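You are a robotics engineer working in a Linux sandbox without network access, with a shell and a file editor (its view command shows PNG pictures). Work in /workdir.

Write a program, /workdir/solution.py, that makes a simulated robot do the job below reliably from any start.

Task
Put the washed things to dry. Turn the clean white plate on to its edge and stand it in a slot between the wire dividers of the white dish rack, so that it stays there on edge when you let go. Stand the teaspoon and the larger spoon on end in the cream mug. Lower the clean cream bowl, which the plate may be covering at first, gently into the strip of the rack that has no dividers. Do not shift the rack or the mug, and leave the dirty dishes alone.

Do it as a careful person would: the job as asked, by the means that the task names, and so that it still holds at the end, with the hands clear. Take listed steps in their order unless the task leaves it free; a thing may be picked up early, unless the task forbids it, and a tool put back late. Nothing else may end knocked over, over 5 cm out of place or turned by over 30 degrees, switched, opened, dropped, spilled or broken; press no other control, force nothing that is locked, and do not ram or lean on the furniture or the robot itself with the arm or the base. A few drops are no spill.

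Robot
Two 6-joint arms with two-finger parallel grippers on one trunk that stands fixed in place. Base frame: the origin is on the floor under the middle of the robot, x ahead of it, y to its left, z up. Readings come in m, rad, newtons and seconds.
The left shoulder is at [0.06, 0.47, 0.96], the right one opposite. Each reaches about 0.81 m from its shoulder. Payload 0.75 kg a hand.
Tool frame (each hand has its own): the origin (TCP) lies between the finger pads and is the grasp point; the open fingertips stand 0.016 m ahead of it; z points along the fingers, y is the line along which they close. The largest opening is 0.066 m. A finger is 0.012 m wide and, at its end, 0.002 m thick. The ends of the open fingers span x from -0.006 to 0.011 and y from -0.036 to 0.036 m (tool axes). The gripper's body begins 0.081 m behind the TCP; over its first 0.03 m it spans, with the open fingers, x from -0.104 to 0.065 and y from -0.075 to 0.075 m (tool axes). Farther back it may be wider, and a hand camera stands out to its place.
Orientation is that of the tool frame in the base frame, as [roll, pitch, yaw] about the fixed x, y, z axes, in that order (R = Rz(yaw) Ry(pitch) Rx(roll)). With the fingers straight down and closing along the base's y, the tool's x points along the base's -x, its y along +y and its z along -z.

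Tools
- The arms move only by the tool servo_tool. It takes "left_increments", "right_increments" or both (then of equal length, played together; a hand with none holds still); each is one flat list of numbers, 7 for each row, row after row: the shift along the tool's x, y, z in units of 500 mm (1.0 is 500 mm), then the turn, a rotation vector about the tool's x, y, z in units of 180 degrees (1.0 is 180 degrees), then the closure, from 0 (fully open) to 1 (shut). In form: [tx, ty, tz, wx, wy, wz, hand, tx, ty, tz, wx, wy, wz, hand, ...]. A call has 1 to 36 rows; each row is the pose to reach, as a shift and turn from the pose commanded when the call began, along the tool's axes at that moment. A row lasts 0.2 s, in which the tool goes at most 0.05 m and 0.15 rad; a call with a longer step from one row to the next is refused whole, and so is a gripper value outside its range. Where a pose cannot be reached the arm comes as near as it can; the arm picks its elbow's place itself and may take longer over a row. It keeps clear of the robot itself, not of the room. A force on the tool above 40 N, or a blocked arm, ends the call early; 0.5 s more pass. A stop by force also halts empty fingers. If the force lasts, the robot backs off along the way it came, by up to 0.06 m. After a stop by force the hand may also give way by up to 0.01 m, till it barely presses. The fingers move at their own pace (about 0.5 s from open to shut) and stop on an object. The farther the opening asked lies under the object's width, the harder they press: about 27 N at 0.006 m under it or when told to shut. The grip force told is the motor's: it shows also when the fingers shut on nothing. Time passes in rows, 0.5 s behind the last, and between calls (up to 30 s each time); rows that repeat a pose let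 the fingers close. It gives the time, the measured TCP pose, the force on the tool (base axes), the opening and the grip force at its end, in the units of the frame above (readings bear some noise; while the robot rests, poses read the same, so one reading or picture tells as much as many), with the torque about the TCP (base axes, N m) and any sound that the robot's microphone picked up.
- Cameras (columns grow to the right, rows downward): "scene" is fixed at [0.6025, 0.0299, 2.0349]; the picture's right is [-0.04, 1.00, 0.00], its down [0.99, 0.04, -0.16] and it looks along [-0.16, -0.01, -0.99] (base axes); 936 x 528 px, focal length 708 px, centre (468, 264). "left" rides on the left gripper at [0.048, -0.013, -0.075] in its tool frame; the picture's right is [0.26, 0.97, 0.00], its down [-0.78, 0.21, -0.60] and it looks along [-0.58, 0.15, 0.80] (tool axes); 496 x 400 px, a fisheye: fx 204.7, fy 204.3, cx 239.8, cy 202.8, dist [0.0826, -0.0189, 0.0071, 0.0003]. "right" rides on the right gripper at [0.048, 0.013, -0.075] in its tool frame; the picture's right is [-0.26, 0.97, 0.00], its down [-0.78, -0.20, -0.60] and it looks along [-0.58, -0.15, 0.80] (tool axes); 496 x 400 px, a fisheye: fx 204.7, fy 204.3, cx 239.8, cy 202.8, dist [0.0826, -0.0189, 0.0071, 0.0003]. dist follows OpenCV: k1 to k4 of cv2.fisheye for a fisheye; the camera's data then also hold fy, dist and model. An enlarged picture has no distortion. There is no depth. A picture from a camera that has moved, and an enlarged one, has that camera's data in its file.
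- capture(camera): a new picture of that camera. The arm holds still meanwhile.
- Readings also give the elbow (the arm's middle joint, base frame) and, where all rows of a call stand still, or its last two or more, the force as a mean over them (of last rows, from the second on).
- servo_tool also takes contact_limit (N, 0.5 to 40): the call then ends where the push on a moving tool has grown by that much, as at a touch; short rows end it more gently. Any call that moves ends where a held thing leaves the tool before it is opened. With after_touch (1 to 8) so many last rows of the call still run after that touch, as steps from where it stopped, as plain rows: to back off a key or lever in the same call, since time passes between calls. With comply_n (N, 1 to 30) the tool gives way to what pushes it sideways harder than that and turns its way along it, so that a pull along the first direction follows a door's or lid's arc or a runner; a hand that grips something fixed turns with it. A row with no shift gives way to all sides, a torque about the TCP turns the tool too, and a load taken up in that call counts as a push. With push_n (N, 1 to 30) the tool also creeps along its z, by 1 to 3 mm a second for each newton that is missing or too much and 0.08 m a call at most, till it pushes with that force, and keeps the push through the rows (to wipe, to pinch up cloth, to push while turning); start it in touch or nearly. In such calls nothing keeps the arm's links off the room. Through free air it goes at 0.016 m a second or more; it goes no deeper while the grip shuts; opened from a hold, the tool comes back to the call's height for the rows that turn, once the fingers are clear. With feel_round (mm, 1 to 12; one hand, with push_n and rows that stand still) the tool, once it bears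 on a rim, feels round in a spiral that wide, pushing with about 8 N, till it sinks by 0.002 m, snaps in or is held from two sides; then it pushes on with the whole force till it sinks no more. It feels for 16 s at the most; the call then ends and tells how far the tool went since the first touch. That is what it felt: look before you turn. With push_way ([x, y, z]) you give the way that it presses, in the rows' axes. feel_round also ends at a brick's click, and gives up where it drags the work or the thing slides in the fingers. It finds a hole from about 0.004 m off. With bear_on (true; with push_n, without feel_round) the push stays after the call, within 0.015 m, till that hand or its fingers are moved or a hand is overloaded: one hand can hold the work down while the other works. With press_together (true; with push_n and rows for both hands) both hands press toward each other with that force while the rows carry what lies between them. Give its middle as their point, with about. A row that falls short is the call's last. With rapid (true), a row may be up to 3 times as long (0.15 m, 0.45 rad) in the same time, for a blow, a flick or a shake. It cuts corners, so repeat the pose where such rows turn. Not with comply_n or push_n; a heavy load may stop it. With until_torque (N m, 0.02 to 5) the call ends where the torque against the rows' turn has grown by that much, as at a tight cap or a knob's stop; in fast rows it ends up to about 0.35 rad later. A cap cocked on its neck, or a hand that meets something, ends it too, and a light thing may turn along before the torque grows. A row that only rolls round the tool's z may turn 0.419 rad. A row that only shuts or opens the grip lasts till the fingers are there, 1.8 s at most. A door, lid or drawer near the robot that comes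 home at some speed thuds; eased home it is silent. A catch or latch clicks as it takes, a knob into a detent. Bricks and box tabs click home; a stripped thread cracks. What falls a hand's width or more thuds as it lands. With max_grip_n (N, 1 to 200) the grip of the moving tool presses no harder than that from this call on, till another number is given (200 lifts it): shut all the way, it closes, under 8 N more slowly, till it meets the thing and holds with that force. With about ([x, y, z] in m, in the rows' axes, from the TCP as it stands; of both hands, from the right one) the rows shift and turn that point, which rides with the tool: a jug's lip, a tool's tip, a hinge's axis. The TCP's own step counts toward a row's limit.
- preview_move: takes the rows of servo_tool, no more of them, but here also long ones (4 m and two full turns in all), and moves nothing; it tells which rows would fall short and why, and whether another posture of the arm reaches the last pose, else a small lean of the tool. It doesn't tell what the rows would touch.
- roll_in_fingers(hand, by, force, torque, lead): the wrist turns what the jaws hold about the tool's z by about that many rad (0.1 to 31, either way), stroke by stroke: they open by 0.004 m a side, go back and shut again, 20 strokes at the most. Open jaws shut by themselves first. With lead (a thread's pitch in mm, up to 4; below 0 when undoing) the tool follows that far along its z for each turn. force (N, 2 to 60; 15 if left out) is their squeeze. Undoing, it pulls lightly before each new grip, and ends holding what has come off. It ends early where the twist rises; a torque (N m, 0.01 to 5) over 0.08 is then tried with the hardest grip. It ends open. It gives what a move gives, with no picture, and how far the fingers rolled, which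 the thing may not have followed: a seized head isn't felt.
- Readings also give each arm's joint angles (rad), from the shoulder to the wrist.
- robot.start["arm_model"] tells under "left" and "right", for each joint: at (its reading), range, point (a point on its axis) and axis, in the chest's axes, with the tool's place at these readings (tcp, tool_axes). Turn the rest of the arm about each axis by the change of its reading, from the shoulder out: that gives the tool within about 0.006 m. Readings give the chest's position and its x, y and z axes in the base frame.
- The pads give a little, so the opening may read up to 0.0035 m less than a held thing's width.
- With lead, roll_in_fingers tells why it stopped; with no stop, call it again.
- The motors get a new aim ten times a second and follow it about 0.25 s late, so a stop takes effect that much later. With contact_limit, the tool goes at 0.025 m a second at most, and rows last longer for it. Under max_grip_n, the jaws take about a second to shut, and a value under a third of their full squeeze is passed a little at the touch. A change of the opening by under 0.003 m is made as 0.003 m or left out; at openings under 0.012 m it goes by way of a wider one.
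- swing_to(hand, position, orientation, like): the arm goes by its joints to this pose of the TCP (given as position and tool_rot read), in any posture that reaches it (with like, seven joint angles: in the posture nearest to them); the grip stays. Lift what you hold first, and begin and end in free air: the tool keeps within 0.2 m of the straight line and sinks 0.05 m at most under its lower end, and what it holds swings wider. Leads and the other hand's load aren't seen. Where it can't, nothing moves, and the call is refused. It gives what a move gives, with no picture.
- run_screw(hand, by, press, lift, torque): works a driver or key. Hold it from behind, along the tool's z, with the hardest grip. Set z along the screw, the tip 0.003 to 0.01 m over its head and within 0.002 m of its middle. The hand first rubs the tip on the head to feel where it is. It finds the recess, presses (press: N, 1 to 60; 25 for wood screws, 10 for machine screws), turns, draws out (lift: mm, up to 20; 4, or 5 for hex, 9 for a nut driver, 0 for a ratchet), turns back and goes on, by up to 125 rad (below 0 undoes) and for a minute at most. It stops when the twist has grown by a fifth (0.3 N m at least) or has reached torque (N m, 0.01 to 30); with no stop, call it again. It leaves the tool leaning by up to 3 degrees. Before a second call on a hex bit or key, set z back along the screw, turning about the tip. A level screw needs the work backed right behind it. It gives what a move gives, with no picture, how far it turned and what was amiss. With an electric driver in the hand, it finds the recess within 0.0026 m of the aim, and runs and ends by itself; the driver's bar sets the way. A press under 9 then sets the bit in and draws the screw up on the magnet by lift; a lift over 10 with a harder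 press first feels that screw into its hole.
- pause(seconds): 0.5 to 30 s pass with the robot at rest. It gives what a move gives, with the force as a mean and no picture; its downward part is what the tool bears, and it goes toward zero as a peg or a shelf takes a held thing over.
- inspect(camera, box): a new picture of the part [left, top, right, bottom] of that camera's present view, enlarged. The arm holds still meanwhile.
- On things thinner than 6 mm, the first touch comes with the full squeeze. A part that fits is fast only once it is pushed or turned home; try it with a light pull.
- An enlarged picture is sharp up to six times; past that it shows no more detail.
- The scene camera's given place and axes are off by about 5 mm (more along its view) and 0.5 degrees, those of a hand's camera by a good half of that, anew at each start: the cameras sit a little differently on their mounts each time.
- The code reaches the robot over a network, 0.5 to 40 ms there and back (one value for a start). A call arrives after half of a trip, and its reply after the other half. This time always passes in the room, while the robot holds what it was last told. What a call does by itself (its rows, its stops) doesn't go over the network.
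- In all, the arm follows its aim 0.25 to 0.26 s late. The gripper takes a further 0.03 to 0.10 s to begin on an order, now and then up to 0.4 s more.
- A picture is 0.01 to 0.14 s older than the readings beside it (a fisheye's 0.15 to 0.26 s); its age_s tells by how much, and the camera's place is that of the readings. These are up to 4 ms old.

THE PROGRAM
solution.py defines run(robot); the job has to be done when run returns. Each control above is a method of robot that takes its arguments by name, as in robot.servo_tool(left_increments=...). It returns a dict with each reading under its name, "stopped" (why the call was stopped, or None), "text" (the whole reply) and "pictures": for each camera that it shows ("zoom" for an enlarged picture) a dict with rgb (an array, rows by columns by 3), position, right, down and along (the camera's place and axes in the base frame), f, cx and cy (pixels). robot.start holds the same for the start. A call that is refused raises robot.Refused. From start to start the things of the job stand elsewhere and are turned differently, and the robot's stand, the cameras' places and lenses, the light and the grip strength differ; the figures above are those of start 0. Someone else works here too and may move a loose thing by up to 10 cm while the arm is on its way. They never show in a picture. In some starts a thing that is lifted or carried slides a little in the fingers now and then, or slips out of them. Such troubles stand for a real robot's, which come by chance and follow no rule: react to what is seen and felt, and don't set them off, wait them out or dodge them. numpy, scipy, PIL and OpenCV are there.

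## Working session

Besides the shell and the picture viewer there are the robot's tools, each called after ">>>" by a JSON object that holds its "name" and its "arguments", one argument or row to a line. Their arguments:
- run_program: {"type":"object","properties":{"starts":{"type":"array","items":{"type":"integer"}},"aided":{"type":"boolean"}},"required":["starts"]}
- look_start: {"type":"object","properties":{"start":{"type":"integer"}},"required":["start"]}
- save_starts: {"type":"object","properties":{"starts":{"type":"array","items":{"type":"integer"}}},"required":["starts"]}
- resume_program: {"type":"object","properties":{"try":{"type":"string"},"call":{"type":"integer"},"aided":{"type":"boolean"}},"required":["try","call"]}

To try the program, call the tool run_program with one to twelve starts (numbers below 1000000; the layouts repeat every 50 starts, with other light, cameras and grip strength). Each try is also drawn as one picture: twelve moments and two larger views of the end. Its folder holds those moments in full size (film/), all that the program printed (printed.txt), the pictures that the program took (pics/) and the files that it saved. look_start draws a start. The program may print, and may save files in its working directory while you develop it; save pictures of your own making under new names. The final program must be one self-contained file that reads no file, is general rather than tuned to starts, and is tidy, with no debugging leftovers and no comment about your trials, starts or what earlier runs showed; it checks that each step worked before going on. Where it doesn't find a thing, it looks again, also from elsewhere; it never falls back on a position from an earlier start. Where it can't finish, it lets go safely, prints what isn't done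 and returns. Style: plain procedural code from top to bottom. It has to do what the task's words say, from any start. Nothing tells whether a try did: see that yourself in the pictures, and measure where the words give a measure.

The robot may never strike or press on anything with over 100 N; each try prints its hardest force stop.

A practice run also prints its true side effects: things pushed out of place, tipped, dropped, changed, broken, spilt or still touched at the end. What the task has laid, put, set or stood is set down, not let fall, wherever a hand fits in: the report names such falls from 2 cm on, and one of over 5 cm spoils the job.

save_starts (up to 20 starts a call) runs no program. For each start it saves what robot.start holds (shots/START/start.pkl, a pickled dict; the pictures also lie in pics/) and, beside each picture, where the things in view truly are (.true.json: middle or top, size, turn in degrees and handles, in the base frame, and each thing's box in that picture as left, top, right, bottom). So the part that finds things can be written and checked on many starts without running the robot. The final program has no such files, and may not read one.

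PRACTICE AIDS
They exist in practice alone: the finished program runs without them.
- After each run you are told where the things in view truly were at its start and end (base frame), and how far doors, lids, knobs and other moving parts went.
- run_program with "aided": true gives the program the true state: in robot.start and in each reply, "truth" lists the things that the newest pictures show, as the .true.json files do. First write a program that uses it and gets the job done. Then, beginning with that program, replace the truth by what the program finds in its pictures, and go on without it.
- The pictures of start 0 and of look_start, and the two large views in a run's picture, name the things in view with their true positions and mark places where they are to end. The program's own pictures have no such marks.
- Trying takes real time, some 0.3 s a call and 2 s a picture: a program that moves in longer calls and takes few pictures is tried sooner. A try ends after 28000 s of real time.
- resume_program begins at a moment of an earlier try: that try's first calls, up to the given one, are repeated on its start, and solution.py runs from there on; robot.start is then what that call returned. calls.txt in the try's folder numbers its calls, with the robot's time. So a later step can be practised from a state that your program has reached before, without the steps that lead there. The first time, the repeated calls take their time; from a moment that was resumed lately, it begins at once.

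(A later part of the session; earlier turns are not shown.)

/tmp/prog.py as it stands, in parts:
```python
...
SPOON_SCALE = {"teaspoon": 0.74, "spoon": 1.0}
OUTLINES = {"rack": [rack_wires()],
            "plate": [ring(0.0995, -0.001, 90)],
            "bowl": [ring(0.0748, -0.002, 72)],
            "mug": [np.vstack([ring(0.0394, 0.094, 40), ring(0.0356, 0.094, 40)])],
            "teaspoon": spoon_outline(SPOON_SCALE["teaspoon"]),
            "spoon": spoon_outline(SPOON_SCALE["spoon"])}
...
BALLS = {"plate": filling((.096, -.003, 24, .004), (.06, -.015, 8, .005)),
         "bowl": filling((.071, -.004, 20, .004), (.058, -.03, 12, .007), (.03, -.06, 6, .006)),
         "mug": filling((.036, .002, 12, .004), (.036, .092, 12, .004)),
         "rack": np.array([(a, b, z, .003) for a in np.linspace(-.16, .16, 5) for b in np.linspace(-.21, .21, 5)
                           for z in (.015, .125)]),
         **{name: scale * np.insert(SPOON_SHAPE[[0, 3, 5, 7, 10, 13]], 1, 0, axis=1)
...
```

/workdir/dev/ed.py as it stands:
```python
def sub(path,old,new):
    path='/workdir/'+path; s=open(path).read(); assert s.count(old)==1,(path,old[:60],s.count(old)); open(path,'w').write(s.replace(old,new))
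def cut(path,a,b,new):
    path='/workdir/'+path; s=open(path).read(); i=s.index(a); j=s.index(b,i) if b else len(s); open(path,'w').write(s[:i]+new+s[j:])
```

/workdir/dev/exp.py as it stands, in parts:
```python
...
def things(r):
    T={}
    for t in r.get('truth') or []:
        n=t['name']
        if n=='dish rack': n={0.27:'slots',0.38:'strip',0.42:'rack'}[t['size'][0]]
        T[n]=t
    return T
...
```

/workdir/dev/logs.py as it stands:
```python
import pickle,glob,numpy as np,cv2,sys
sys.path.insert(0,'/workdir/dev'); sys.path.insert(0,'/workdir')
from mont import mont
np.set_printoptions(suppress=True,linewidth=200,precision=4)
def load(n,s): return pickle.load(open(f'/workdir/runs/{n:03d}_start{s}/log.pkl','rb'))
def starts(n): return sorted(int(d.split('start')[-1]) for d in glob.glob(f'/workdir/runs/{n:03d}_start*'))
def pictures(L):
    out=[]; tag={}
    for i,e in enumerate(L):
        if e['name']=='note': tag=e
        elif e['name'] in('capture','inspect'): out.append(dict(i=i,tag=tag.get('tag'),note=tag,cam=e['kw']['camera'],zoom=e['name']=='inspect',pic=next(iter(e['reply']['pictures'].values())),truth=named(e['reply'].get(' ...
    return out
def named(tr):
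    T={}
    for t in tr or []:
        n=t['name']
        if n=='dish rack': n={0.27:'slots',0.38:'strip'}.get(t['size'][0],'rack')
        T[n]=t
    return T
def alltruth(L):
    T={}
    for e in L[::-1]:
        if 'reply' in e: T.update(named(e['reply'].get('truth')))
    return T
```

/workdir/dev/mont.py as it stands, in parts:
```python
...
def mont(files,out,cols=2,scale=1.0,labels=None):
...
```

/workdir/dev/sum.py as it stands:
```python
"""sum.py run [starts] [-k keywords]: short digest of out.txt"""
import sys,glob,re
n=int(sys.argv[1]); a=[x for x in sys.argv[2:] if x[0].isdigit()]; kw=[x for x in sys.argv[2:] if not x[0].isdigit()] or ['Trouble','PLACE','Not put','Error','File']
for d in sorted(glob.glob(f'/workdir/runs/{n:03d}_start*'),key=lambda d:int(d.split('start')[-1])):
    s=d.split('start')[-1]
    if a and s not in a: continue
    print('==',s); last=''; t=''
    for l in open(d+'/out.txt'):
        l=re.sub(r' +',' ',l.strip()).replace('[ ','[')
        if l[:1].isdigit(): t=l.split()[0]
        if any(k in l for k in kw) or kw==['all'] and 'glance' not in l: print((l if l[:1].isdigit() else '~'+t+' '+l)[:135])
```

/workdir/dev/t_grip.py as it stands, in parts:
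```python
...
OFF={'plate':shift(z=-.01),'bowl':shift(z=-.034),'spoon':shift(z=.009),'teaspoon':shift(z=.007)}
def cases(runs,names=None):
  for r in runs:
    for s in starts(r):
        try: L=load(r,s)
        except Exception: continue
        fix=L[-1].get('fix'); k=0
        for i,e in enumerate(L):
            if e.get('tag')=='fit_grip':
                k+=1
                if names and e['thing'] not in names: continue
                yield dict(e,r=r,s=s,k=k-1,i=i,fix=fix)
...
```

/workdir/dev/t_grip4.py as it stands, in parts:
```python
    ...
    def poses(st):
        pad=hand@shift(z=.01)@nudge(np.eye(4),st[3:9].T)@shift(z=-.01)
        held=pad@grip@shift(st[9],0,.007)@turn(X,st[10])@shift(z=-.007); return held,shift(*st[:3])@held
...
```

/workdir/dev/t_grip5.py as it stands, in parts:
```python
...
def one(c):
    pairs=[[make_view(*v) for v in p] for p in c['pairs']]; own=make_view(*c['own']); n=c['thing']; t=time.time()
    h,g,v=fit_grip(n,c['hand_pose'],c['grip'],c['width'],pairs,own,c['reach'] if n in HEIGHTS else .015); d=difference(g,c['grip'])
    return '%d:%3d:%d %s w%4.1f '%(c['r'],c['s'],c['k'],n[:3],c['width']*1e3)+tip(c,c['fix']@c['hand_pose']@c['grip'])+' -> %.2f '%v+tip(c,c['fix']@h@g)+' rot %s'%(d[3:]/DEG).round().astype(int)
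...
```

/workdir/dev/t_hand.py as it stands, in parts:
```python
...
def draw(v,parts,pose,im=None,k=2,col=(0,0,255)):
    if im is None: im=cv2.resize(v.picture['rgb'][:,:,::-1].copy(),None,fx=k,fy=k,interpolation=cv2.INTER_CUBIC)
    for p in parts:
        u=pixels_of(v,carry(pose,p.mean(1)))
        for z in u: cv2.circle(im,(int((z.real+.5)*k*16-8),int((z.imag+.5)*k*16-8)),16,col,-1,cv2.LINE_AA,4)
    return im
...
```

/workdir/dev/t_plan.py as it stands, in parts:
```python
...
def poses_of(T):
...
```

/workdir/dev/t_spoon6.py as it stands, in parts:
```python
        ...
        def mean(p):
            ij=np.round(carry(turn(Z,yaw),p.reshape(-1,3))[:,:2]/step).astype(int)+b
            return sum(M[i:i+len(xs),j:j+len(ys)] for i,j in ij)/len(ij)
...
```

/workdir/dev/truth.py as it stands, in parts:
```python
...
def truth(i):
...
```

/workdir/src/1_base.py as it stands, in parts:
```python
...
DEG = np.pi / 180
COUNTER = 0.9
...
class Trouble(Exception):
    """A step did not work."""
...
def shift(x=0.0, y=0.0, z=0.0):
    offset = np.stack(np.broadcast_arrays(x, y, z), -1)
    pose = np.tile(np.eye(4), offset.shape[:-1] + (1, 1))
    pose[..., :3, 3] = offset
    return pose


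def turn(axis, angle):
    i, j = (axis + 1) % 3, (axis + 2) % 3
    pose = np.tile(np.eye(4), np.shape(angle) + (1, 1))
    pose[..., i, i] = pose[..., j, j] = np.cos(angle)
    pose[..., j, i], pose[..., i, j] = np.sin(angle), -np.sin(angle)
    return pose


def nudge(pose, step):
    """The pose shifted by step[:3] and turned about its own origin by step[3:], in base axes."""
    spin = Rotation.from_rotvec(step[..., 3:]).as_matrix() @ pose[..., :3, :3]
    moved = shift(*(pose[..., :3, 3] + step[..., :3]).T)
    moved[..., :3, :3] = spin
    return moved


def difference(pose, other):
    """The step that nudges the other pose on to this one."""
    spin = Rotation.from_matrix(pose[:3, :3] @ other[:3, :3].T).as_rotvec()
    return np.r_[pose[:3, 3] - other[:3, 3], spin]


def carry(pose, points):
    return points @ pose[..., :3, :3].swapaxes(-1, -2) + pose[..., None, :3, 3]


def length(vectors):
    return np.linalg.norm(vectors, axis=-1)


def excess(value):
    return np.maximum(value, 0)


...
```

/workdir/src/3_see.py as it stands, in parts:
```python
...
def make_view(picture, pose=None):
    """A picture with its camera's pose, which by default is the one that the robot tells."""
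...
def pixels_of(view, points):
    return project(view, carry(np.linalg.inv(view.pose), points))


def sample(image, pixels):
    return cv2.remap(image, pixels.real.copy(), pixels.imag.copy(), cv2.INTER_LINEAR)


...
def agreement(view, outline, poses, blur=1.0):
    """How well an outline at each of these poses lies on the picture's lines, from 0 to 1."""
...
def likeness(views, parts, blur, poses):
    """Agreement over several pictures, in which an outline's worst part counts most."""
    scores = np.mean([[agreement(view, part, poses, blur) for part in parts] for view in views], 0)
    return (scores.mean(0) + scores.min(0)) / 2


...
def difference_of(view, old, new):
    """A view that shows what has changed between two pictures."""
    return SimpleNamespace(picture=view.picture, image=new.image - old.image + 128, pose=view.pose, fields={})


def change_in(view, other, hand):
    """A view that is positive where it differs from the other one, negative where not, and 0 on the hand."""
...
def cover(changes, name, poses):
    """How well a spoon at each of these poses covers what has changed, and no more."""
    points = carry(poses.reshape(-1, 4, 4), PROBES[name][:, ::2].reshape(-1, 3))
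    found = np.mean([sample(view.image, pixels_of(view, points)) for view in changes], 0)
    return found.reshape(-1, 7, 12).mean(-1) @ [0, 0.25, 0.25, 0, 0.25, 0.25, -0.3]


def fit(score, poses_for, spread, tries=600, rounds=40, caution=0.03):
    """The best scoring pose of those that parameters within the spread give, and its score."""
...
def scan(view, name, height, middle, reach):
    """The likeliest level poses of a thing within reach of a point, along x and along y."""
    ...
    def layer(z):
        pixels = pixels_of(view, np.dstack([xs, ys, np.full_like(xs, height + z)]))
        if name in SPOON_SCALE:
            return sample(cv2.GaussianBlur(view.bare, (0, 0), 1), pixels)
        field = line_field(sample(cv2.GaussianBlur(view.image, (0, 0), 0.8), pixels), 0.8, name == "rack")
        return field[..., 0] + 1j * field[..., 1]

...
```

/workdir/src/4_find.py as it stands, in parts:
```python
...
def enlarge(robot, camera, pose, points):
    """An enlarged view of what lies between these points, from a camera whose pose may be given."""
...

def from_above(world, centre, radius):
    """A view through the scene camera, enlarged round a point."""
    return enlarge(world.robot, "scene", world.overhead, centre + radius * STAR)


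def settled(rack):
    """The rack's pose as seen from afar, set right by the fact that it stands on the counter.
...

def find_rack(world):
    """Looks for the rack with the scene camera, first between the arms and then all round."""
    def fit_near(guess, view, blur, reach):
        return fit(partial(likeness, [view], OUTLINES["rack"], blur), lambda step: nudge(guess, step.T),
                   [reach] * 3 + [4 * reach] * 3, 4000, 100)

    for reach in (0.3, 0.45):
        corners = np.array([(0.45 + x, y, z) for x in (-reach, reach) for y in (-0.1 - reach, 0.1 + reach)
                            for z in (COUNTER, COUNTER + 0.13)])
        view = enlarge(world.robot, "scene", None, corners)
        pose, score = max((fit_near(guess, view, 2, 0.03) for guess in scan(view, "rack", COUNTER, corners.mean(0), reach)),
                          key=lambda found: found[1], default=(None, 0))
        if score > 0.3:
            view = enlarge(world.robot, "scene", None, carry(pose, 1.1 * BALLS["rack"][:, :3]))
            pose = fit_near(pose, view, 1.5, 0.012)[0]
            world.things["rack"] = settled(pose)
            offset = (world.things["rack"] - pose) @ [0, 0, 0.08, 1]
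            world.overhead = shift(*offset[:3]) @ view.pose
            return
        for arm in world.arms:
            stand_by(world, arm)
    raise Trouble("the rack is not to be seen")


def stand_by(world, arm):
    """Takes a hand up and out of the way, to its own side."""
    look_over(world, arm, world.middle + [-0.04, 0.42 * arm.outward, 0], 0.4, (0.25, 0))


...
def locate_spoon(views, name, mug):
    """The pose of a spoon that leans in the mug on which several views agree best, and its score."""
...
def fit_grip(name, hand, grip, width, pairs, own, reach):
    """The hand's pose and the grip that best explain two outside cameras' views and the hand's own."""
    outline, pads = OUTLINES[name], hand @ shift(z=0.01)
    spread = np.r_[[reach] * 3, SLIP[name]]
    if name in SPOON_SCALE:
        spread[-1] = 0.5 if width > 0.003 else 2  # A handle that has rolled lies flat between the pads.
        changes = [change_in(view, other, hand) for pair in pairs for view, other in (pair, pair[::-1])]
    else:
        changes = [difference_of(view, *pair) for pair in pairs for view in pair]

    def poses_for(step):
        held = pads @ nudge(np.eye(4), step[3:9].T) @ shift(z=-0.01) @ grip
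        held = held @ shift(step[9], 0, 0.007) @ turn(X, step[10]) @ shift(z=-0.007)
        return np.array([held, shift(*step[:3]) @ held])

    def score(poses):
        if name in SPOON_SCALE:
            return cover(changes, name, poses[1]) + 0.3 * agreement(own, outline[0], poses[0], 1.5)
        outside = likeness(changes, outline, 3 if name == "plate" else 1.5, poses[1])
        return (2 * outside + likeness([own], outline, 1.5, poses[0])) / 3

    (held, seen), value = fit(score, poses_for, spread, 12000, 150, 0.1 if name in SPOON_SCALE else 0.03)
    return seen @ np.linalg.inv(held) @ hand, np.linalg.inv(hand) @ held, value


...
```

```bash
cd /workdir; python3 dev/sum.py 25 Trouble PLACE "Not put" aslarge grip rack | cut -c1-100
```

```text
== 15
3 rack 0.83 [0.393 0.001 0.9 ] [0. 0.]
81 grip plate 0.36 [0. -0. -3.] [-0. -1. 0.] hand [1. 3. -1.] err [3 4 -5]
127 rack 0.79 [0.393 0. 0.9 ] [0. 0.]
133 glance l is_in_rack 0.47 5mm 0.8deg
137 IN PLACE plate 0.39 err [0 3 -1] true [0.452, 0.117, 1.02] 81
~187 Trouble: the fingers did not get a good hold of the teaspoon
~216 Trouble: the teaspoon has been moved
~261 Trouble: the fingers did not get a good hold of the teaspoon
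420 grip teaspoon 0.41 [-6. -1. 2.] [-5. 2. 1.] hand [1. -1. 1.] err [2 2 -2]
481 aslarge 0.26
481 IN PLACE teaspoon 0.48 err [-5 -5 -3] true [0.485, -0.401, 0.969] 64
~514 Trouble: the right arm stopped in row 3 (right hand): the held thing left the tool; the command
540 IN PLACE spoon 0.28 err [185 -86 88] true [0.317, -0.343, 0.909] 17
604 grip bowl 0.56 [5. 2. 2.] [-0. -1. -2.] hand [2. -1. -5.] err [3 0 -5]
661 rack 0.73 [0.393 -0.001 0.9 ] [0. 0.]
669 glance l is_in_rack 0.64 5mm 0.6deg
673 IN PLACE bowl 0.60 err [1 4 -3] true [0.322, -0.048, 0.958] 0
== 18
3 rack 0.68 [0.394 -0.055 0.9 ] [0. 0.]
78 grip plate 0.40 [0. -0. -5.] [-1. -2. 1.] hand [2. 2. -1.] err [2 4 -3]
128 rack 0.33 [0.369 0.041 0.895] [2.4 0.1]
135 glance l is_in_rack 0.26
139 IN PLACE plate 0.36 err [30 -75 -13] true [0.386, 0.091, 1.013] 84
232 grip teaspoon 0.33 [-4. 1. 4.] [5. 4. 2.] hand [11. -1. 14.] err [19 -92 -3]
292 aslarge 0.29
292 IN PLACE teaspoon 0.53 err [20 -94 4] true [0.521, -0.458, 0.968] 62
357 grip spoon 0.48 [13. 1. 4.] [7. -0. -1.] hand [3. -1. -8.] err [24 -98 -12]
376 grip spoon 0.43 [-4. -3. 0.] [-11. 1. 1.] hand [-1. -3. -2.] err [24 -100 -9]
441 IN PLACE spoon 0.58 err [19 -97 6] true [0.537, -0.466, 0.983] 56
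508 grip bowl 0.40 [5. -0. 5.] [-5. -2. -2.] hand [8. -5. -11.] err [13 -102 -19]
575 rack 0.49 [0.392 -0.089 0.899] [3.6 -2.2]
583 glance l is_in_rack 0.43 8mm 3.4deg
587 IN PLACE bowl 0.52 err [1 31 -11] true [0.308, -0.085, 0.954] 5
== 23
3 rack 0.88 [0.435 0.065 0.9 ] [0. 0.]
75 grip plate 0.41 [-0. -0. -4.] [-1. 1. -1.] hand [1. -1. 1.] err [3 0 -1]
122 rack 0.87 [0.435 0.065 0.9 ] [0. 0.]
129 glance l is_in_rack 0.44 4mm 1.2deg
133 IN PLACE plate 0.35 err [0 3 -1] true [0.477, 0.185, 1.019] 81
211 grip teaspoon 0.48 [-1. 1. 3.] [4. -0. -0.] hand [-0. -0. -0.] err [2 0 -7]
271 aslarge 0.17
271 IN PLACE teaspoon 0.44 err [6 1 -1] true [0.528, -0.298, 0.97] 66
338 grip spoon 0.35 [1. -1. 1.] [-3. -0. -1.] hand [-1. -1. 2.] err [2 0 -2]
399 IN PLACE spoon 0.42 err [1 -7 -5] true [0.504, -0.298, 0.984] 56
465 grip bowl 0.51 [-5. -1. -7.] [-7. 2. 1.] hand [-9. 7. -8.] err [-2 2 -10]
530 rack 0.82 [0.435 0.065 0.9 ] [0. 0.]
538 glance l is_in_rack 0.65 11mm 1.2deg
542 IN PLACE bowl 0.56 err [1 3 -3] true [0.362, -0.055, 0.958] 0
== 24
3 rack 0.89 [0.398 -0.009 0.9 ] [0. 0.]
85 grip plate 0.37 [0. -0. -5.] [-2. -0. -0.] hand [5. 2. 0.] err [2 2 -5]
132 rack 0.87 [0.397 -0.011 0.9 ] [0. 0.]
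138 glance l is_in_rack 0.42 3mm 0.7deg
142 IN PLACE plate 0.38 err [0 4 -2] true [0.452, 0.115, 1.02] 81
225 grip teaspoon 0.49 [-2. -1. 5.] [-1. 3. 0.] hand [-3. -1. -1.] err [2 1 -4]
285 aslarge 0.31
285 IN PLACE teaspoon 0.48 err [5 2 1] true [0.52, -0.345, 0.97] 66
~294 Trouble: the spoon has been moved
374 grip spoon 0.47 [1. -1. 2.] [-5. -1. 2.] hand [4. -4. -8.] err [6 -2 -5]
434 IN PLACE spoon 0.64 err [-2 -7 -1] true [0.536, -0.35, 0.983] 56
501 grip bowl 0.56 [-1. 1. 2.] [5. -2. -1.] hand [1. -0. 1.] err [-1 1 0]
566 rack 0.81 [0.397 -0.011 0.9 ] [0. 0.]
574 glance l is_in_rack 0.64 2mm 0.3deg
578 IN PLACE bowl 0.57 err [-1 4 -1] true [0.323, -0.057, 0.958] 0
== 26
3 rack 0.85 [0.404 0.011 0.9 ] [0. 0.]
81 grip plate 0.35 [0. -0. -4.] [-1. -2. -0.] hand [4. 1. 1.] err [1 0 -5]
125 rack 0.81 [0.404 0.009 0.9 ] [0. 0.]
131 glance l is_in_rack 0.42 3mm 0.6deg
135 IN PLACE plate 0.37 err [1 4 -5] true [0.452, 0.116, 1.02] 81
213 grip teaspoon 0.47 [3. -3. 4.] [-10. -2. -3.] hand [-3. -0. -2.] err [4 1 -7]
271 aslarge 0.30
271 IN PLACE teaspoon 0.49 err [6 7 4] true [0.503, -0.297, 0.972] 69
~308 Trouble: the fingers did not get a good hold of the spoon
386 grip spoon 0.34 [13. 1. 1.] [7. -1. 1.] hand [2. -2. -1.] err [-2 3 -1]
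405 grip spoon 0.35 [3. -2. 3.] [-12. 1. -1.] hand [3. -3. -4.] err [0 1 -9]
466 IN PLACE spoon 0.63 err [-2 3 -2] true [0.528, -0.324, 0.983] 55
533 grip bowl 0.50 [2. 1. -7.] [2. -0. 1.] hand [2. -5. -5.] err [-1 -1 -2]
599 rack 0.78 [0.404 0.009 0.9 ] [0. 0.]
607 glance l is_in_rack 0.69 7mm 0.2deg
611 IN PLACE bowl 0.64 err [-1 3 -2] true [0.323, -0.055, 0.958] 0
== 27
3 rack 0.80 [0.391 -0.016 0.9 ] [0. 0.]
80 grip plate 0.48 [0. -0. -6.] [-0. -1. 1.] hand [1. -0. -1.] err [1 0 -3]
135 rack 0.44 [0.392 -0.019 0.899] [4.4 -3.4]
143 glance l is_in_rack 0.36
147 IN PLACE plate 0.35 err [113 70 -6] true [0.319, -0.051, 1.021] 94
232 grip teaspoon 0.43 [-13. 0. 3.] [3. 0. 0.] hand [-4. -3. 4.] err [-191 816 -5]
294 aslarge 0.38
294 IN PLACE teaspoon 0.44 err [-278 772 1] true [0.513, -0.404, 0.972] 71
360 grip spoon 0.42 [26. 12. 7.] [95. 8. 8.] hand [1. -2. 4.] err [-229 841 -7]
425 IN PLACE spoon 0.61 err [-308 835 6] true [0.529, -0.432, 0.995] 115
486 rack 0.42 [0.392 -0.019 0.899] [4.3 -3.5]
~486 Trouble: the rack was not seen in its place
499 rack 0.42 [0.392 -0.019 0.899] [4.3 -3.4]
~499 Trouble: the rack was not seen in its place
512 rack 0.42 [0.392 -0.019 0.899] [4.5 -3.5]
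~512 Trouble: the rack was not seen in its place
612 rack 0.42 [0.392 -0.018 0.899] [4.3 -3.5]
~612 Trouble: the rack was not seen in its place
625 rack 0.42 [0.392 -0.02 0.898] [4.3 -3.6]
~625 Trouble: the rack was not seen in its place
638 rack 0.55 [0.39 -0.015 0.898] [-3.9 3.5]
~638 Trouble: the rack was not seen in its place
740 grip bowl 0.46 [-1. 3. -7.] [11. 0. -0.] hand [0. 0. -2.] err [0 3 -3]
757 grip bowl 0.44 [-0. 1. 1.] [-1. -0. -1.] hand [2. -2. -1.] err [2 -3 -2]
818 rack 0.53 [0.389 -0.013 0.898] [-3.8 3.4]
825 glance l is_in_rack 0.37
829 IN PLACE bowl 0.44 err [-2 -2 -1] true [0.437, 0.118, 0.957] 5
```

```bash
cd /workdir && cat > dev/t_rack2.py <<'E'
import sys; sys.path.insert(0,'/workdir/dev')
from t_hand import *
def rack_truth(L,i):
    for e in L[i:i+12]+L[:i][::-1]:
        T=named(e.get('reply',{}).get('truth'))
        if 'strip' in T and 'slots' in T: return T
def scenes(r,s):
    L=load(r,s); P=[p for p in pictures(L) if p['cam']=='scene' and p['zoom']]
    out=[]
    for a,b in zip(P,P[1:]):
        if b['i']==a['i']+1: out.append((a,b,rack_truth(L,a['i'])))
    return out
if __name__=='__main__':
  ims=[]
  for r,s,k in eval(sys.argv[1]):
    a,b,T=scenes(r,s)[k]; st=T['strip']; G=shift(*st['top'][:2],.9)@turn(Z,(st['yaw']+90)*DEG)@shift(.083)
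    print(r,s,a['i'],st['top'],T['slots']['top'],T.get('rack',{}).get('tilt'),a['pic']['rgb'].shape,'%.0f'%a['pic']['f'])
    for p in(a,b):
        v=make_view(p['pic'])
        for blur,tries,rounds in((2,4000,100),(2,4000,100),(2,30000,150),(3,4000,100)):
            t=time.time(); P,sc=fit(partial(likeness,[v],OUTLINES['rack'],blur),lambda st:nudge(G,st.T),[.03]*3+[.12]*3,tries,rounds); print('  %.2f'%sc,(difference(P,G)[:3]*1e3).round(),(difference(P,G)[3:]/DEG).round(1),end='')
            if tries>5000: Q=P
        print()
    ims.append(draw(v,OUTLINES['rack'],Q,k=1))
  mont(ims,'/workdir/view/a.png',2,.8)
E
OMP_NUM_THREADS=1 python3 dev/t_rack2.py "[(25,18,1),(25,27,1)]"
```

```text
25 18 126 [0.303, -0.067, 0.919] [0.431, -0.018, 0.925] None (528, 936, 3) 946
  0.49 [ 3. -1. 10.] [-2.3 -3.8  0.2]  0.49 [ 3. -1. 10.] [-2.4 -3.9  0.2]  0.49 [ 3. -1. 10.] [-2.4 -3.9  0.2]  0.45 [-2. -7. 18.] [-3.  -3.3 -0. ]
  0.55 [5. 1. 8.] [-2.3 -4.   0.4]  0.55 [5. 2. 8.] [-2.3 -4.1  0.4]  0.55 [6. 2. 7.] [-2.1 -4.1  0.4]  0.51 [ 3.  0. 10.] [-2.2 -3.9  0.2]
25 27 133 [0.458, -0.005, 0.93] [0.332, -0.059, 0.923] None (528, 936, 3) 790
  0.60 [16. -4.  1.] [-3.1 -4.6  0.2]  0.60 [16. -4.  1.] [-3.  -4.6  0.1]  0.60 [16. -4.  1.] [-3.  -4.6  0.2]  0.54 [15. -3.  0.] [-2.9 -4.6  0.1]
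  0.63 [15. -2. -0.] [-2.9 -4.6 -0.2]  0.63 [15. -2. -0.] [-2.9 -4.6 -0.2]  0.63 [15. -2. -0.] [-2.9 -4.6 -0.2]  0.63 [17. -5.  1.] [-3.  -4.8 -0.1]
```

View /workdir/view/a.png

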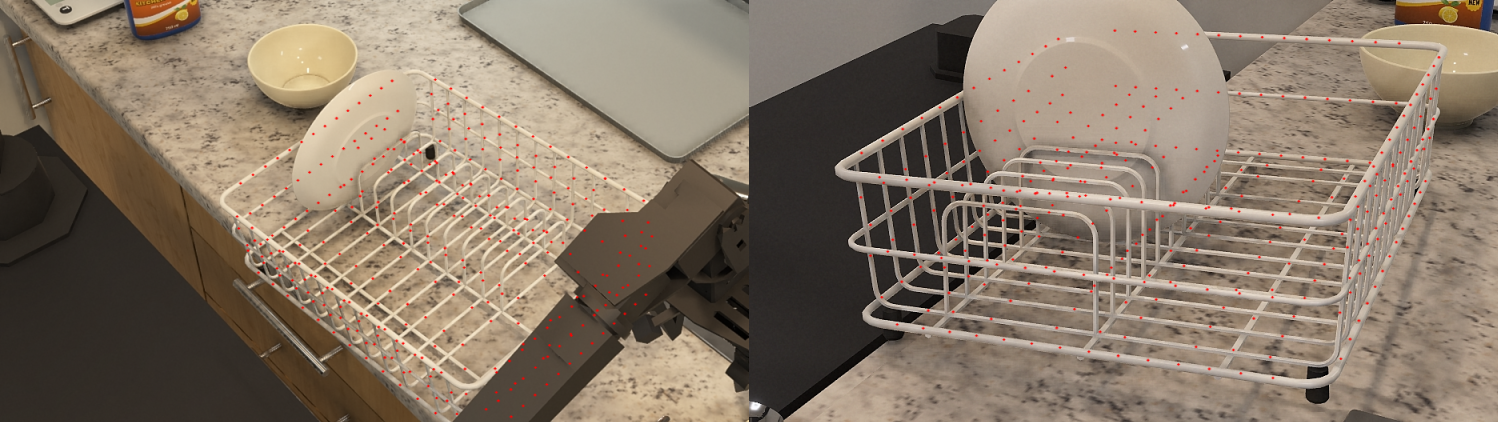

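```bash
cd /workdir && python3 - <<'E'
import sys; sys.path.insert(0,'/workdir/dev')
from ed import *
cut('src/4_find.py','def find_rack(','def stand_by(','''def fit_rack(view, guess, blur, reach):
    return fit(partial(likeness, [view], OUTLINES["rack"], blur), lambda step: nudge(guess, step.T),
               [reach] * 3 + [4 * reach] * 3, 4000, 100)


def rack_guesses(view, middle, reach):
    """Likely poses of the rack, standing level or tipped over the counter's front edge."""
    guesses = []
    for roll, pitch in ((0, 0), (2.5, -4), (-2.5, -4)):
        tipping = shift(*middle) @ turn(X, roll * DEG) @ turn(Y, pitch * DEG) @ shift(*-middle)
        askew = make_view(view.picture, np.linalg.inv(tipping) @ view.pose)
        guesses += [tipping @ guess for guess in scan(askew, "rack", COUNTER, middle, reach)]
    return guesses + [guess @ turn(Z, np.pi) for guess in guesses[::4]]


def find_rack(world):
    """Looks for the rack with the scene camera, first between the arms and then all round."""
    for reach in (0.3, 0.45):
        corners = world.middle + [(x, y, z) for x in (-reach, reach) for y in (-0.1 - reach, 0.1 + reach)
                                  for z in (0, 0.13)]
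        view = enlarge(world.robot, "scene", None, corners)
        guesses = rack_guesses(view, world.middle, reach) + [world.things.get("rack", shift(*world.middle))]
        pose, score = max((fit_rack(view, guess, 2, 0.03) for guess in guesses), key=lambda found: found[1])
        if score > 0.3:
            view = enlarge(world.robot, "scene", None, carry(pose, 1.1 * BALLS["rack"][:, :3]))
            pose = fit_rack(view, pose, 1.5, 0.012)[0]
            world.things["rack"] = settled(pose)
            offset = (world.things["rack"] - pose) @ [0, 0, 0.08, 1]
            world.fixed_camera = shift(*offset[:3]) @ view.pose
            return
        for arm in world.arms:
            stand_by(world, arm)
    raise Trouble("the rack is not to be seen")


''')
s=open('src/4_find.py').read().replace('world.overhead','world.fixed_camera').replace('from_above','scene_view'); open('src/4_find.py','w').write(s)
E
ls shots | tr '\n' ' '; cat dev/truth.py
```

```text
0 1 10 11 12 13 14 15 16 17 18 19 2 20 21 22 23 24 25 26 27 28 29 3 30 31 32 33 34 35 36 37 38 39 4 5 6 7 8 9 import json, numpy as np
def truth(i):
    T={}
    for c in ['scene','left','right']:
        for t in json.load(open(f'/workdir/shots/{i}/pics/000_{c}.true.json'))['things']:
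            n=t['name']
            if n=='dish rack':
                n={0.27:'slots',0.38:'strip',0.42:'rack'}[t['size'][0]]
            T[n]=t
    return T
```

>>> {"name": "save_starts", "arguments": {
  "starts": [61,161,211,261,311,361,411,461,511,561,75,125,175,225,275,325,375,425,475,525]
}}

```text
shots/61: start.pkl, pics/000_scene.true.json, pics/000_right.true.json, pics/000_left.true.json
shots/161: start.pkl, pics/000_scene.true.json, pics/000_right.true.json, pics/000_left.true.json
shots/211: start.pkl, pics/000_scene.true.json, pics/000_right.true.json, pics/000_left.true.json
shots/261: start.pkl, pics/000_scene.true.json, pics/000_right.true.json, pics/000_left.true.json
shots/311: start.pkl, pics/000_scene.true.json, pics/000_right.true.json, pics/000_left.true.json
shots/361: start.pkl, pics/000_scene.true.json, pics/000_right.true.json, pics/000_left.true.json
shots/411: start.pkl, pics/000_scene.true.json, pics/000_right.true.json, pics/000_left.true.json
shots/461: start.pkl, pics/000_scene.true.json, pics/000_right.true.json, pics/000_left.true.json
shots/511: start.pkl, pics/000_scene.true.json, pics/000_right.true.json, pics/000_left.true.json
shots/561: start.pkl, pics/000_scene.true.json, pics/000_right.true.json, pics/000_left.true.json
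shots/75: start.pkl, pics/000_scene.true.json, pics/000_right.true.json, pics/000_left.true.json
shots/125: start.pkl, pics/000_scene.true.json, pics/000_right.true.json, pics/000_left.true.json
shots/175: start.pkl, pics/000_scene.true.json, pics/000_right.true.json, pics/000_left.true.json
shots/225: start.pkl, pics/000_scene.true.json, pics/000_right.true.json, pics/000_left.true.json
shots/275: start.pkl, pics/000_scene.true.json, pics/000_right.true.json, pics/000_left.true.json
shots/325: start.pkl, pics/000_scene.true.json, pics/000_right.true.json, pics/000_left.true.json
shots/375: start.pkl, pics/000_scene.true.json, pics/000_right.true.json, pics/000_left.true.json
shots/425: start.pkl, pics/000_scene.true.json, pics/000_right.true.json, pics/000_left.true.json
shots/475: start.pkl, pics/000_scene.true.json, pics/000_right.true.json, pics/000_left.true.json
shots/525: start.pkl, pics/000_scene.true.json, pics/000_right.true.json, pics/000_left.true.json
```

```bash
cd /workdir && cat > dev/t_rack3.py <<'E'
"""find_rack on saved starts, zoom emulated by upsampling"""
import sys; sys.path.insert(0,'/workdir/dev')
from t_plan import *
class Fake:
    def __init__(s,d): s.start=d
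    def inspect(s,camera,box):
        p=s.start['pictures'][camera]; l,t,r,b=box; k=min(936/(r-l),528/(b-t)); cx,cy=(l+r)/2,(t+b)/2
        M=np.array([[k,0,468-k*cx+.5*k-.5],[0,k,264-k*cy+.5*k-.5]]); q=dict(p); q['rgb']=cv2.warpAffine(p['rgb'],M,(936,528),flags=cv2.INTER_CUBIC)
        q['f']=p['f']*k; q['cx']=468+k*(p['cx']-cx); q['cy']=264+k*(p['cy']-cy)
        if 'fy' in q: q['fy']*=k
        return {'pictures':{'zoom':q}}
def one(s):
    d=pickle.load(open(f'/workdir/shots/{s}/start.pkl','rb')); T=poses_of(truth(s)); w=SimpleNamespace(robot=Fake(d),things={},arms=[],middle=np.array([.42,0,.9])); sc=[]; f=S.fit_rack
    def g(*a): r=f(*a); sc.append(r); return r
    S.fit_rack=g; t=time.time()
    try: S.find_rack(w)
    except Trouble: return '%3d FAIL'%s
    finally: S.fit_rack=f
    P=w.things['rack']; e=difference(P,T['rack']) if 'rack' in T else np.zeros(6); good=[length(difference(p,sc[-1][0])[:3])<.02 and length(difference(p,sc[-1][0])[3:])<.1 for p,_ in sc[:-1]]
    return '%3d cam%s %.2f/%.2f n%d(%d) e%s %s'%(s,np.round(d['pictures']['scene']['position'],1),max(v for (p,v),k in zip(sc,good) if k),max([v for (p,v),k in zip(sc,good) if not k]+[0]),sum(good),sum(good[:4]),(e[:2]*1e3).round().astype(int),(e[3:]/DEG).round().astype(int))
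if __name__=='__main__':
    from multiprocessing import Pool
    t=time.time(); R=Pool(2).map(one,eval(sys.argv[1]))
    for a,b in zip(R[::2],R[1::2]): print(a,' ||',b)
    print((time.time()-t)*2/len(R))
E
OMP_NUM_THREADS=1 python3 dev/t_rack3.py "[11,61,161,211,261,311,361,411,461,511,561,25,75,125,175,225,275,325,375,425,475,525]"
```

```text
 11 cam[0.2 0.  2. ] 0.73/0.45 n11(4) e[ 2 -5] [ 0 -3  0]  ||  61 cam[0.4 0.2 2. ] 0.79/0.63 n10(3) e[-1  2] [ 1 -2  0]
161 cam[0.3 0.1 2. ] 0.71/0.46 n12(4) e[ 6 -8] [ 0 -3  0]  || 211 cam[ 0.2 -0.1  2. ] 0.84/0.67 n8(3) e[6 5] [ 0 -3  0]
261 cam[ 0.2 -0.1  2. ] 0.82/0.70 n7(2) e[ 8 10] [ 0 -3  0]  || 311 cam[ 0.2 -0.1  2. ] 0.71/0.56 n9(3) e[ 3 12] [ 1 -3  0]
361 cam[0.3 0.4 1.9] 0.72/0.57 n7(1) e[-1  4] [ 0 -3  0]  || 411 cam[ 0.3 -0.1  2. ] 0.77/0.63 n10(3) e[3 2] [ 0 -3  0]
461 cam[ 0.2 -0.   2. ] 0.70/0.55 n6(3) e[-1 -6] [ 0 -3  0]  || 511 cam[ 0.1 -0.2  1.9] 0.87/0.53 n9(3) e[ 5 -6] [-1 -3  0]
561 cam[ 0.3 -0.   2. ] 0.75/0.61 n5(2) e[ 5 10] [ 1 -3  0]  ||  25 cam[ 1.  -0.6  1.4] 0.83/0.51 n7(1) e[5 4] [ 2 -4  0]
 75 cam[0.3 0.1 2. ] 0.70/0.60 n9(3) e[-2 -5] [ 2 -4  0]  || 125 cam[ 0.5 -0.   2. ] 0.78/0.60 n10(3) e[13  2] [ 2 -4  0]
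175 cam[ 0.3 -0.1  2. ] 0.76/0.56 n8(2) e[ 2 -5] [ 2 -3  0]  || 225 cam[-0.   0.1  1.9] 0.74/0.49 n10(3) e[13  1] [ 2 -4  0]
275 cam[-0.4  0.6  1.2] 0.60/0.42 n3(1) e[ 9 -1] [ 3 -4  0]  || 325 cam[0.3 0.2 2. ] 0.75/0.54 n9(4) e[11 -5] [ 1 -4  1]
375 cam[0.4 0.  2. ] 0.72/0.54 n11(4) e[-1  7] [ 2 -4  0]  || 425 cam[ 1.  -0.6  1.4] 0.81/0.54 n6(1) e[-3  5] [ 3 -4  0]
475 cam[ 0.5 -0.1  2. ] 0.87/0.63 n10(3) e[13  7] [ 2 -5  1]  || 525 cam[-0.6  0.8  1.6] 0.66/0.44 n7(1) e[12  0] [ 2 -4  0]
4.477435133673928
```

```bash
cd /workdir && cat > /tmp/cams.py <<'E'
import sys; sys.path.insert(0,'/workdir/dev')
from t_plan import *
import os
ims=[];lab=[];n=0
for s in sorted(map(int,os.listdir('/workdir/shots'))):
    d=pickle.load(open(f'/workdir/shots/{s}/start.pkl','rb')); p=d['pictures']['scene']; n+=1
    if p['position'][2]<1.85:
        v=make_view(p); P=poses_of(truth(s)); im=p['rgb'][:,:,::-1].copy(); m=P['mug'][:3,3]+[0,0,.17] if 'mug' in P else np.array([.5,-.38,1.07])
        z=pixels_of(v,m[None])[0]; cv2.circle(im,(int(z.real),int(z.imag)),14,(0,0,255),3); ims.append(im); lab.append('%d %s'%(s,np.round(p['position'],1)))
print(n,len(ims)); mont(ims[:20],'/workdir/view/a.png',4,.4,lab)
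E
python3 /tmp/cams.py
```

```text
60 16
```

View /workdir/view/a.png

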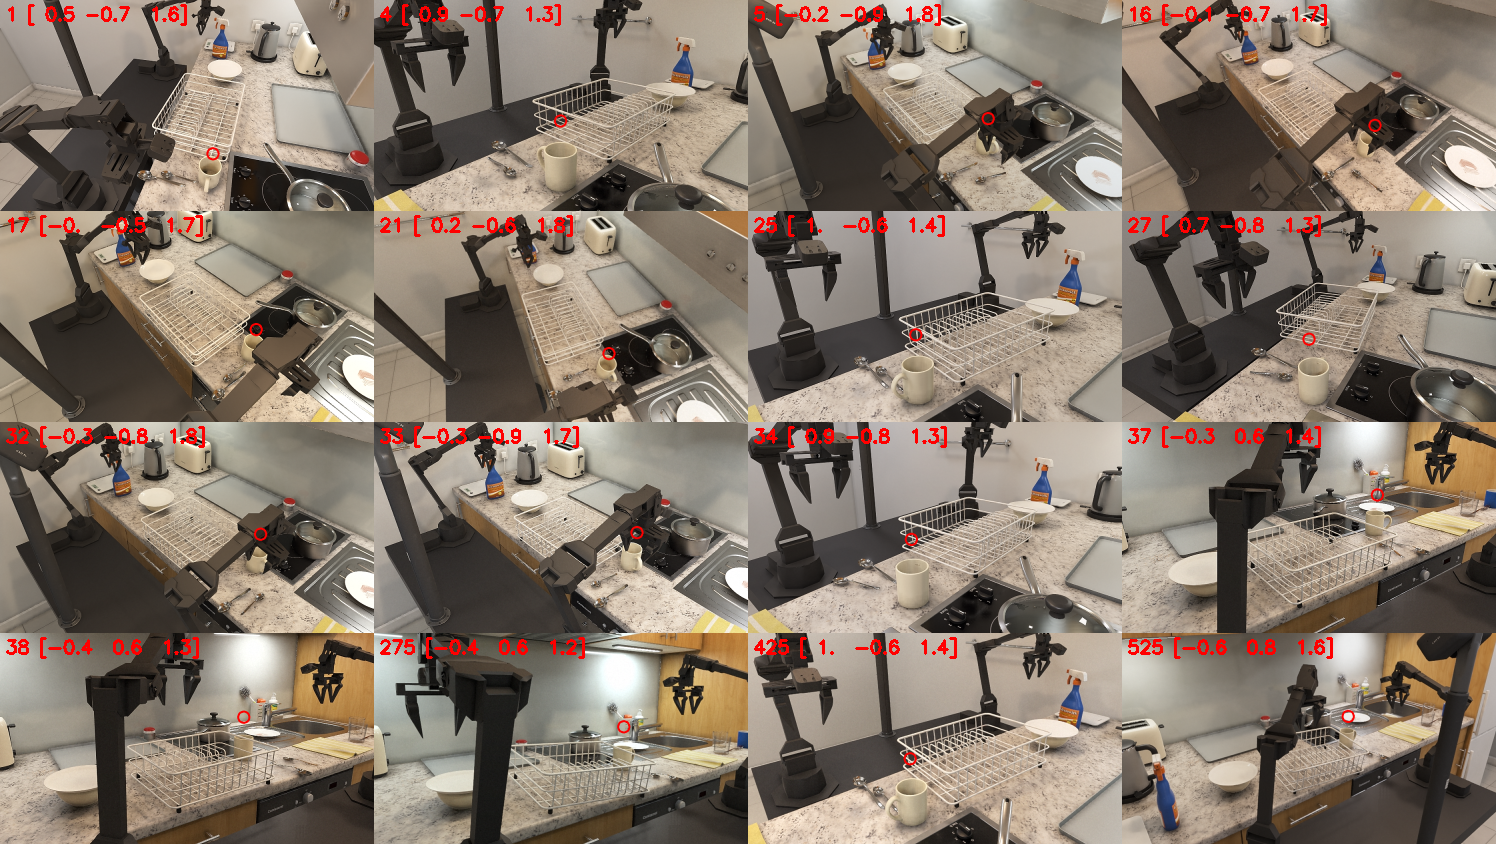

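```bash
cd /workdir && python3 - <<'E'
import sys; sys.path.insert(0,'/workdir/dev')
from ed import *
sub('src/3_see.py','''    found = np.mean([sample(view.image, pixels_of(view, points)) for view in changes], 0)
    return found.reshape(-1, 7, 12).mean(-1) @ [0, 0.25, 0.25, 0, 0.25, 0.25, -0.3]''','''    found = np.mean([sample(view.image, pixels_of(view, points)) for view in changes], 0)
    return found.reshape(-1, 7, 12).mean(-1) @ [0, 0.25, 0.25, 0, 0.25, 0.25, -0.3]''')
cut('src/4_find.py','''        changes = [change_in(view, other, hand)''','''    def poses_for''','''        pairs = [(change_in(old, new, hand), change_in(new, old, hand)) for old, new in pairs]
    else:
        pairs = [[difference_of(view, *pair) for view in pair] for pair in pairs]

''')
cut('src/4_find.py','''        if name in SPOON_SCALE:
            return cover(''','''    (held, seen), value''','''        if name in SPOON_SCALE:  # A camera whose view is blocked has no say.
            outside = sum(excess(cover(pair, name, poses[1])) for pair in pairs)
            return outside / 2 + 0.3 * agreement(own, outline[0], poses[0], 1.5)
        outside = sum(likeness(pair, outline, 3 if name == "plate" else 1.5, poses[1]) for pair in pairs)
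        return (outside + likeness([own], outline, 1.5, poses[0])) / 3

''')
sub('dev/t_grip5.py',"    h,g,v=fit_grip(","    if 'blind' in sys.argv: pairs[1][0].image=pairs[1][1].image\n    h,g,v=fit_grip(")
sub('dev/t_grip.py',"        fix=L[-1].get('fix'); k=0","        fix=L[-1].get('fix'); k=0\n        if r>=25: fix=first_fix(L)")
sub('dev/t_grip.py',"def cases(","""def first_fix(L):
    s=next(named(e['reply'].get('truth'))['strip'] for e in L if 'strip' in named(e.get('reply',{}).get('truth'))); r=next(e['things']['rack'] for e in L if 'things' in e)
    return shift(*s['top'][:2],.9)@turn(Z,(s['yaw']+90)*DEG)@shift(.083)@np.linalg.inv(shift(*r[:2,3],.9)@turn(Z,np.arctan2(r[1,0],r[0,0])))
def cases(""")
E
OMP_NUM_THREADS=1 python3 dev/t_grip5.py "[25]" | cut -c1-19,36- > /tmp/a; OMP_NUM_THREADS=1 python3 dev/t_grip5.py "[25]" blind | cut -c36- > /tmp/b; paste /tmp/a /tmp/b
```

```text
25: 15:1 tea w 7.3  -> 0.41 bowl  6,  -1 a 6 rot [-5  3  1]	 -> 0.31 bowl  2,  -3 a 5 rot [-6  2  1]
25: 18:1 tea w 7.5  -> 0.36 bowl  9,  -3 a 4 rot [5 4 3]	 -> 0.37 bowl  7,  -9 a 4 rot [4 3 2]
25: 18:2 spo w10.5  -> 0.48 bowl 13,  -8 a 3 rot [5 0 0]	 -> 0.43 bowl 11,  -8 a 2 rot [11  1  0]
25: 18:3 spo w10.5  -> 0.43 bowl  9, -10 a 2 rot [-4  1  0]	 -> 0.39 bowl 11, -13 a 1 rot [1 2 0]
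25: 23:1 tea w 7.0  -> 0.48 bowl  2,  -5 a 2 rot [ 6 -1  0]	 -> 0.40 bowl  4,  -9 a 2 rot [1 1 0]
25: 23:2 spo w 9.2  -> 0.36 bowl  3,  -2 a 1 rot [-3  0 -1]	 -> 0.34 bowl  8,   1 a10 rot [1 8 1]
25: 24:1 tea w 7.2  -> 0.49 bowl  1,  -3 a 1 rot [-1  3  0]	 -> 0.40 bowl  8,  -6 a 1 rot [-1  4  1]
25: 24:2 spo w 8.6  -> 0.47 bowl  8, -12 a 2 rot [-4 -1  1]	 -> 0.35 bowl  7,  -4 a 1 rot [-7 -1  2]
25: 26:1 tea w 7.0  -> 0.46 bowl  3,  -9 a 2 rot [-11  -2  -3]	 -> 0.36 bowl  4,  -7 a 7 rot [-11   3  -1]
25: 26:2 spo w10.4  -> 0.34 bowl  5,   1 a 2 rot [ 8 -1  1]	 -> 0.31 bowl  8,   2 a 5 rot [ 5 -1 -2]
25: 26:3 spo w10.4  -> 0.36 bowl 12,  -5 a 3 rot [13 -1  0]	 -> 0.34 bowl  9,  -3 a 3 rot [13 -1  0]
25: 27:1 tea w 8.0  -> 0.43 bowl  0,  -5 a 2 rot [4 0 1]	 -> 0.34 bowl  8,  -4 a 0 rot [ 3 -2  1]
25: 27:2 spo w 1.8  -> 0.42 bowl  6,  -7 a 5 rot [96  6  6]	 -> 0.31 bowl 14, -13 a 5 rot [-83  -1  -3]
```

```bash
cd /workdir && OMP_NUM_THREADS=1 python3 dev/t_grip5.py "[25]" dish | awk '{print}' | sed 's/w[ 0-9.]*\[[^]]*\]//; s/  */ /g' > /tmp/a; OMP_NUM_THREADS=1 python3 dev/t_grip5.py "[25]" dish blind | sed 's/.*->/->/; s/  */ /g' > /tmp/b; paste /tmp/a /tmp/b
cat > dev/t_stand.py <<'E'
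"""t_stand.py "[runs]" [r:s:k:name ...]: replays the spoon check"""
import sys; sys.path.insert(0,'/workdir/dev')
from t_grip import *
def checks(runs):
    for r in runs:
        for s in starts(r):
            L=load(r,s); fix=first_fix(L)
            for k,e in enumerate([e for e in L if e.get('tag')=='locate_spoon']): yield dict(e,r=r,s=s,k=k,fix=fix)
def run1(c,n):
    V=[make_view(*v) for v in c['views']]; return (*locate_spoon(V,n,c['mug']),V)
def one(c):
    n=c['thing']; P,v,_=run1(c,n); t=c['true']; e=((c['fix']@P@shift(z=.008))[:3,3]-t['centre'])*1e3
    o='%d:%3d:%d %s %.2f %s'%(c['r'],c['s'],c['k'],n[:3],v,e.round().astype(int))
    if n=='teaspoon': o+=' as large %.2f'%run1(c,'spoon')[1]
    return o
if __name__=='__main__':
    C=list(checks(eval(sys.argv[1])))
    if len(sys.argv)>2:
        ims=[]
        for a in sys.argv[2:]:
            *key,n=a.split(':'); c=next(c for c in C if [c['r'],c['s'],c['k']]==list(map(int,key))); P,v,V=run1(c,n); print(a,'%.2f'%v)
            for w in V: k=480/max(w.image.shape[:2]); ims.append(draw(w,OUTLINES[n][:1],P,draw(w,OUTLINES['mug'],c['mug'],k=k,col=(0,255,0)),k))
        mont(ims,'/workdir/view/a.png',3,.8)
    else:
        from multiprocessing import Pool
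        for r in Pool(2).map(one,C): print(r,end=' || ' if 'tea' in r else '\n')
E
python3 dev/t_stand.py "[25]" 25:27:0:spoon 25:24:0:spoon 25:23:1:spoon
```

```text
25: 15:0 pla -> 0.35 [ 3. 4. -6.] rot [ 0 -1 0]	-> 0.26 [ 2. -0. -4.] rot [ 0 -1 -1]
25: 15:2 bow -> 0.56 [ 3. -1. -3.] rot [-3 -2 0]	-> 0.33 [ 3. 0. -5.] rot [-2 -2 -1]
25: 18:0 pla -> 0.40 [ 3. 4. -3.] rot [-1 -2 1]	-> 0.28 [ 1. -2. -7.] rot [ 0 -3 1]
25: 18:4 bow -> 0.41 [ -9. -8. -18.] rot [-5 -2 -2]	-> 0.33 [ -2. -12. -5.] rot [-5 -2 -2]
25: 23:0 pla -> 0.41 [ 3. 0. -1.] rot [-1 1 -1]	-> 0.31 [ 3. 2. -2.] rot [ 0 0 -1]
25: 23:3 bow -> 0.50 [ -1. 2. -10.] rot [-7 2 1]	-> 0.37 [-4. -1. -5.] rot [-9 1 -1]
25: 24:0 pla -> 0.37 [ 2. 2. -5.] rot [-1 0 0]	-> 0.24 [ 2. 2. -5.] rot [-1 0 1]
25: 24:3 bow -> 0.56 [-1. 1. 0.] rot [ 4 -1 1]	-> 0.37 [ 2. 4. -2.] rot [ 4 -1 1]
25: 26:0 pla -> 0.35 [ 1. -0. -5.] rot [-1 1 0]	-> 0.27 [ 1. -2. -4.] rot [0 0 0]
25: 26:4 bow -> 0.52 [-1. -1. -1.] rot [ 3 -1 3]	-> 0.31 [ 1. -0. -1.] rot [ 3 -1 2]
25: 27:0 pla -> 0.48 [ 1. 0. -3.] rot [ 0 -1 1]	-> 0.25 [ 5. -0. -6.] rot [0 0 1]
25: 27:3 bow -> 0.46 [-0. 2. -3.] rot [11 1 0]	-> 0.26 [ 3. 6. -13.] rot [5 2 0]
25: 27:4 bow -> 0.44 [ 1. -0. -3.] rot [11 0 0]	-> 0.27 [ 1. -3. -12.] rot [ 5 -1 1]
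25:27:0:spoon 0.36
25:24:0:spoon 0.36
25:23:1:spoon 0.44
```

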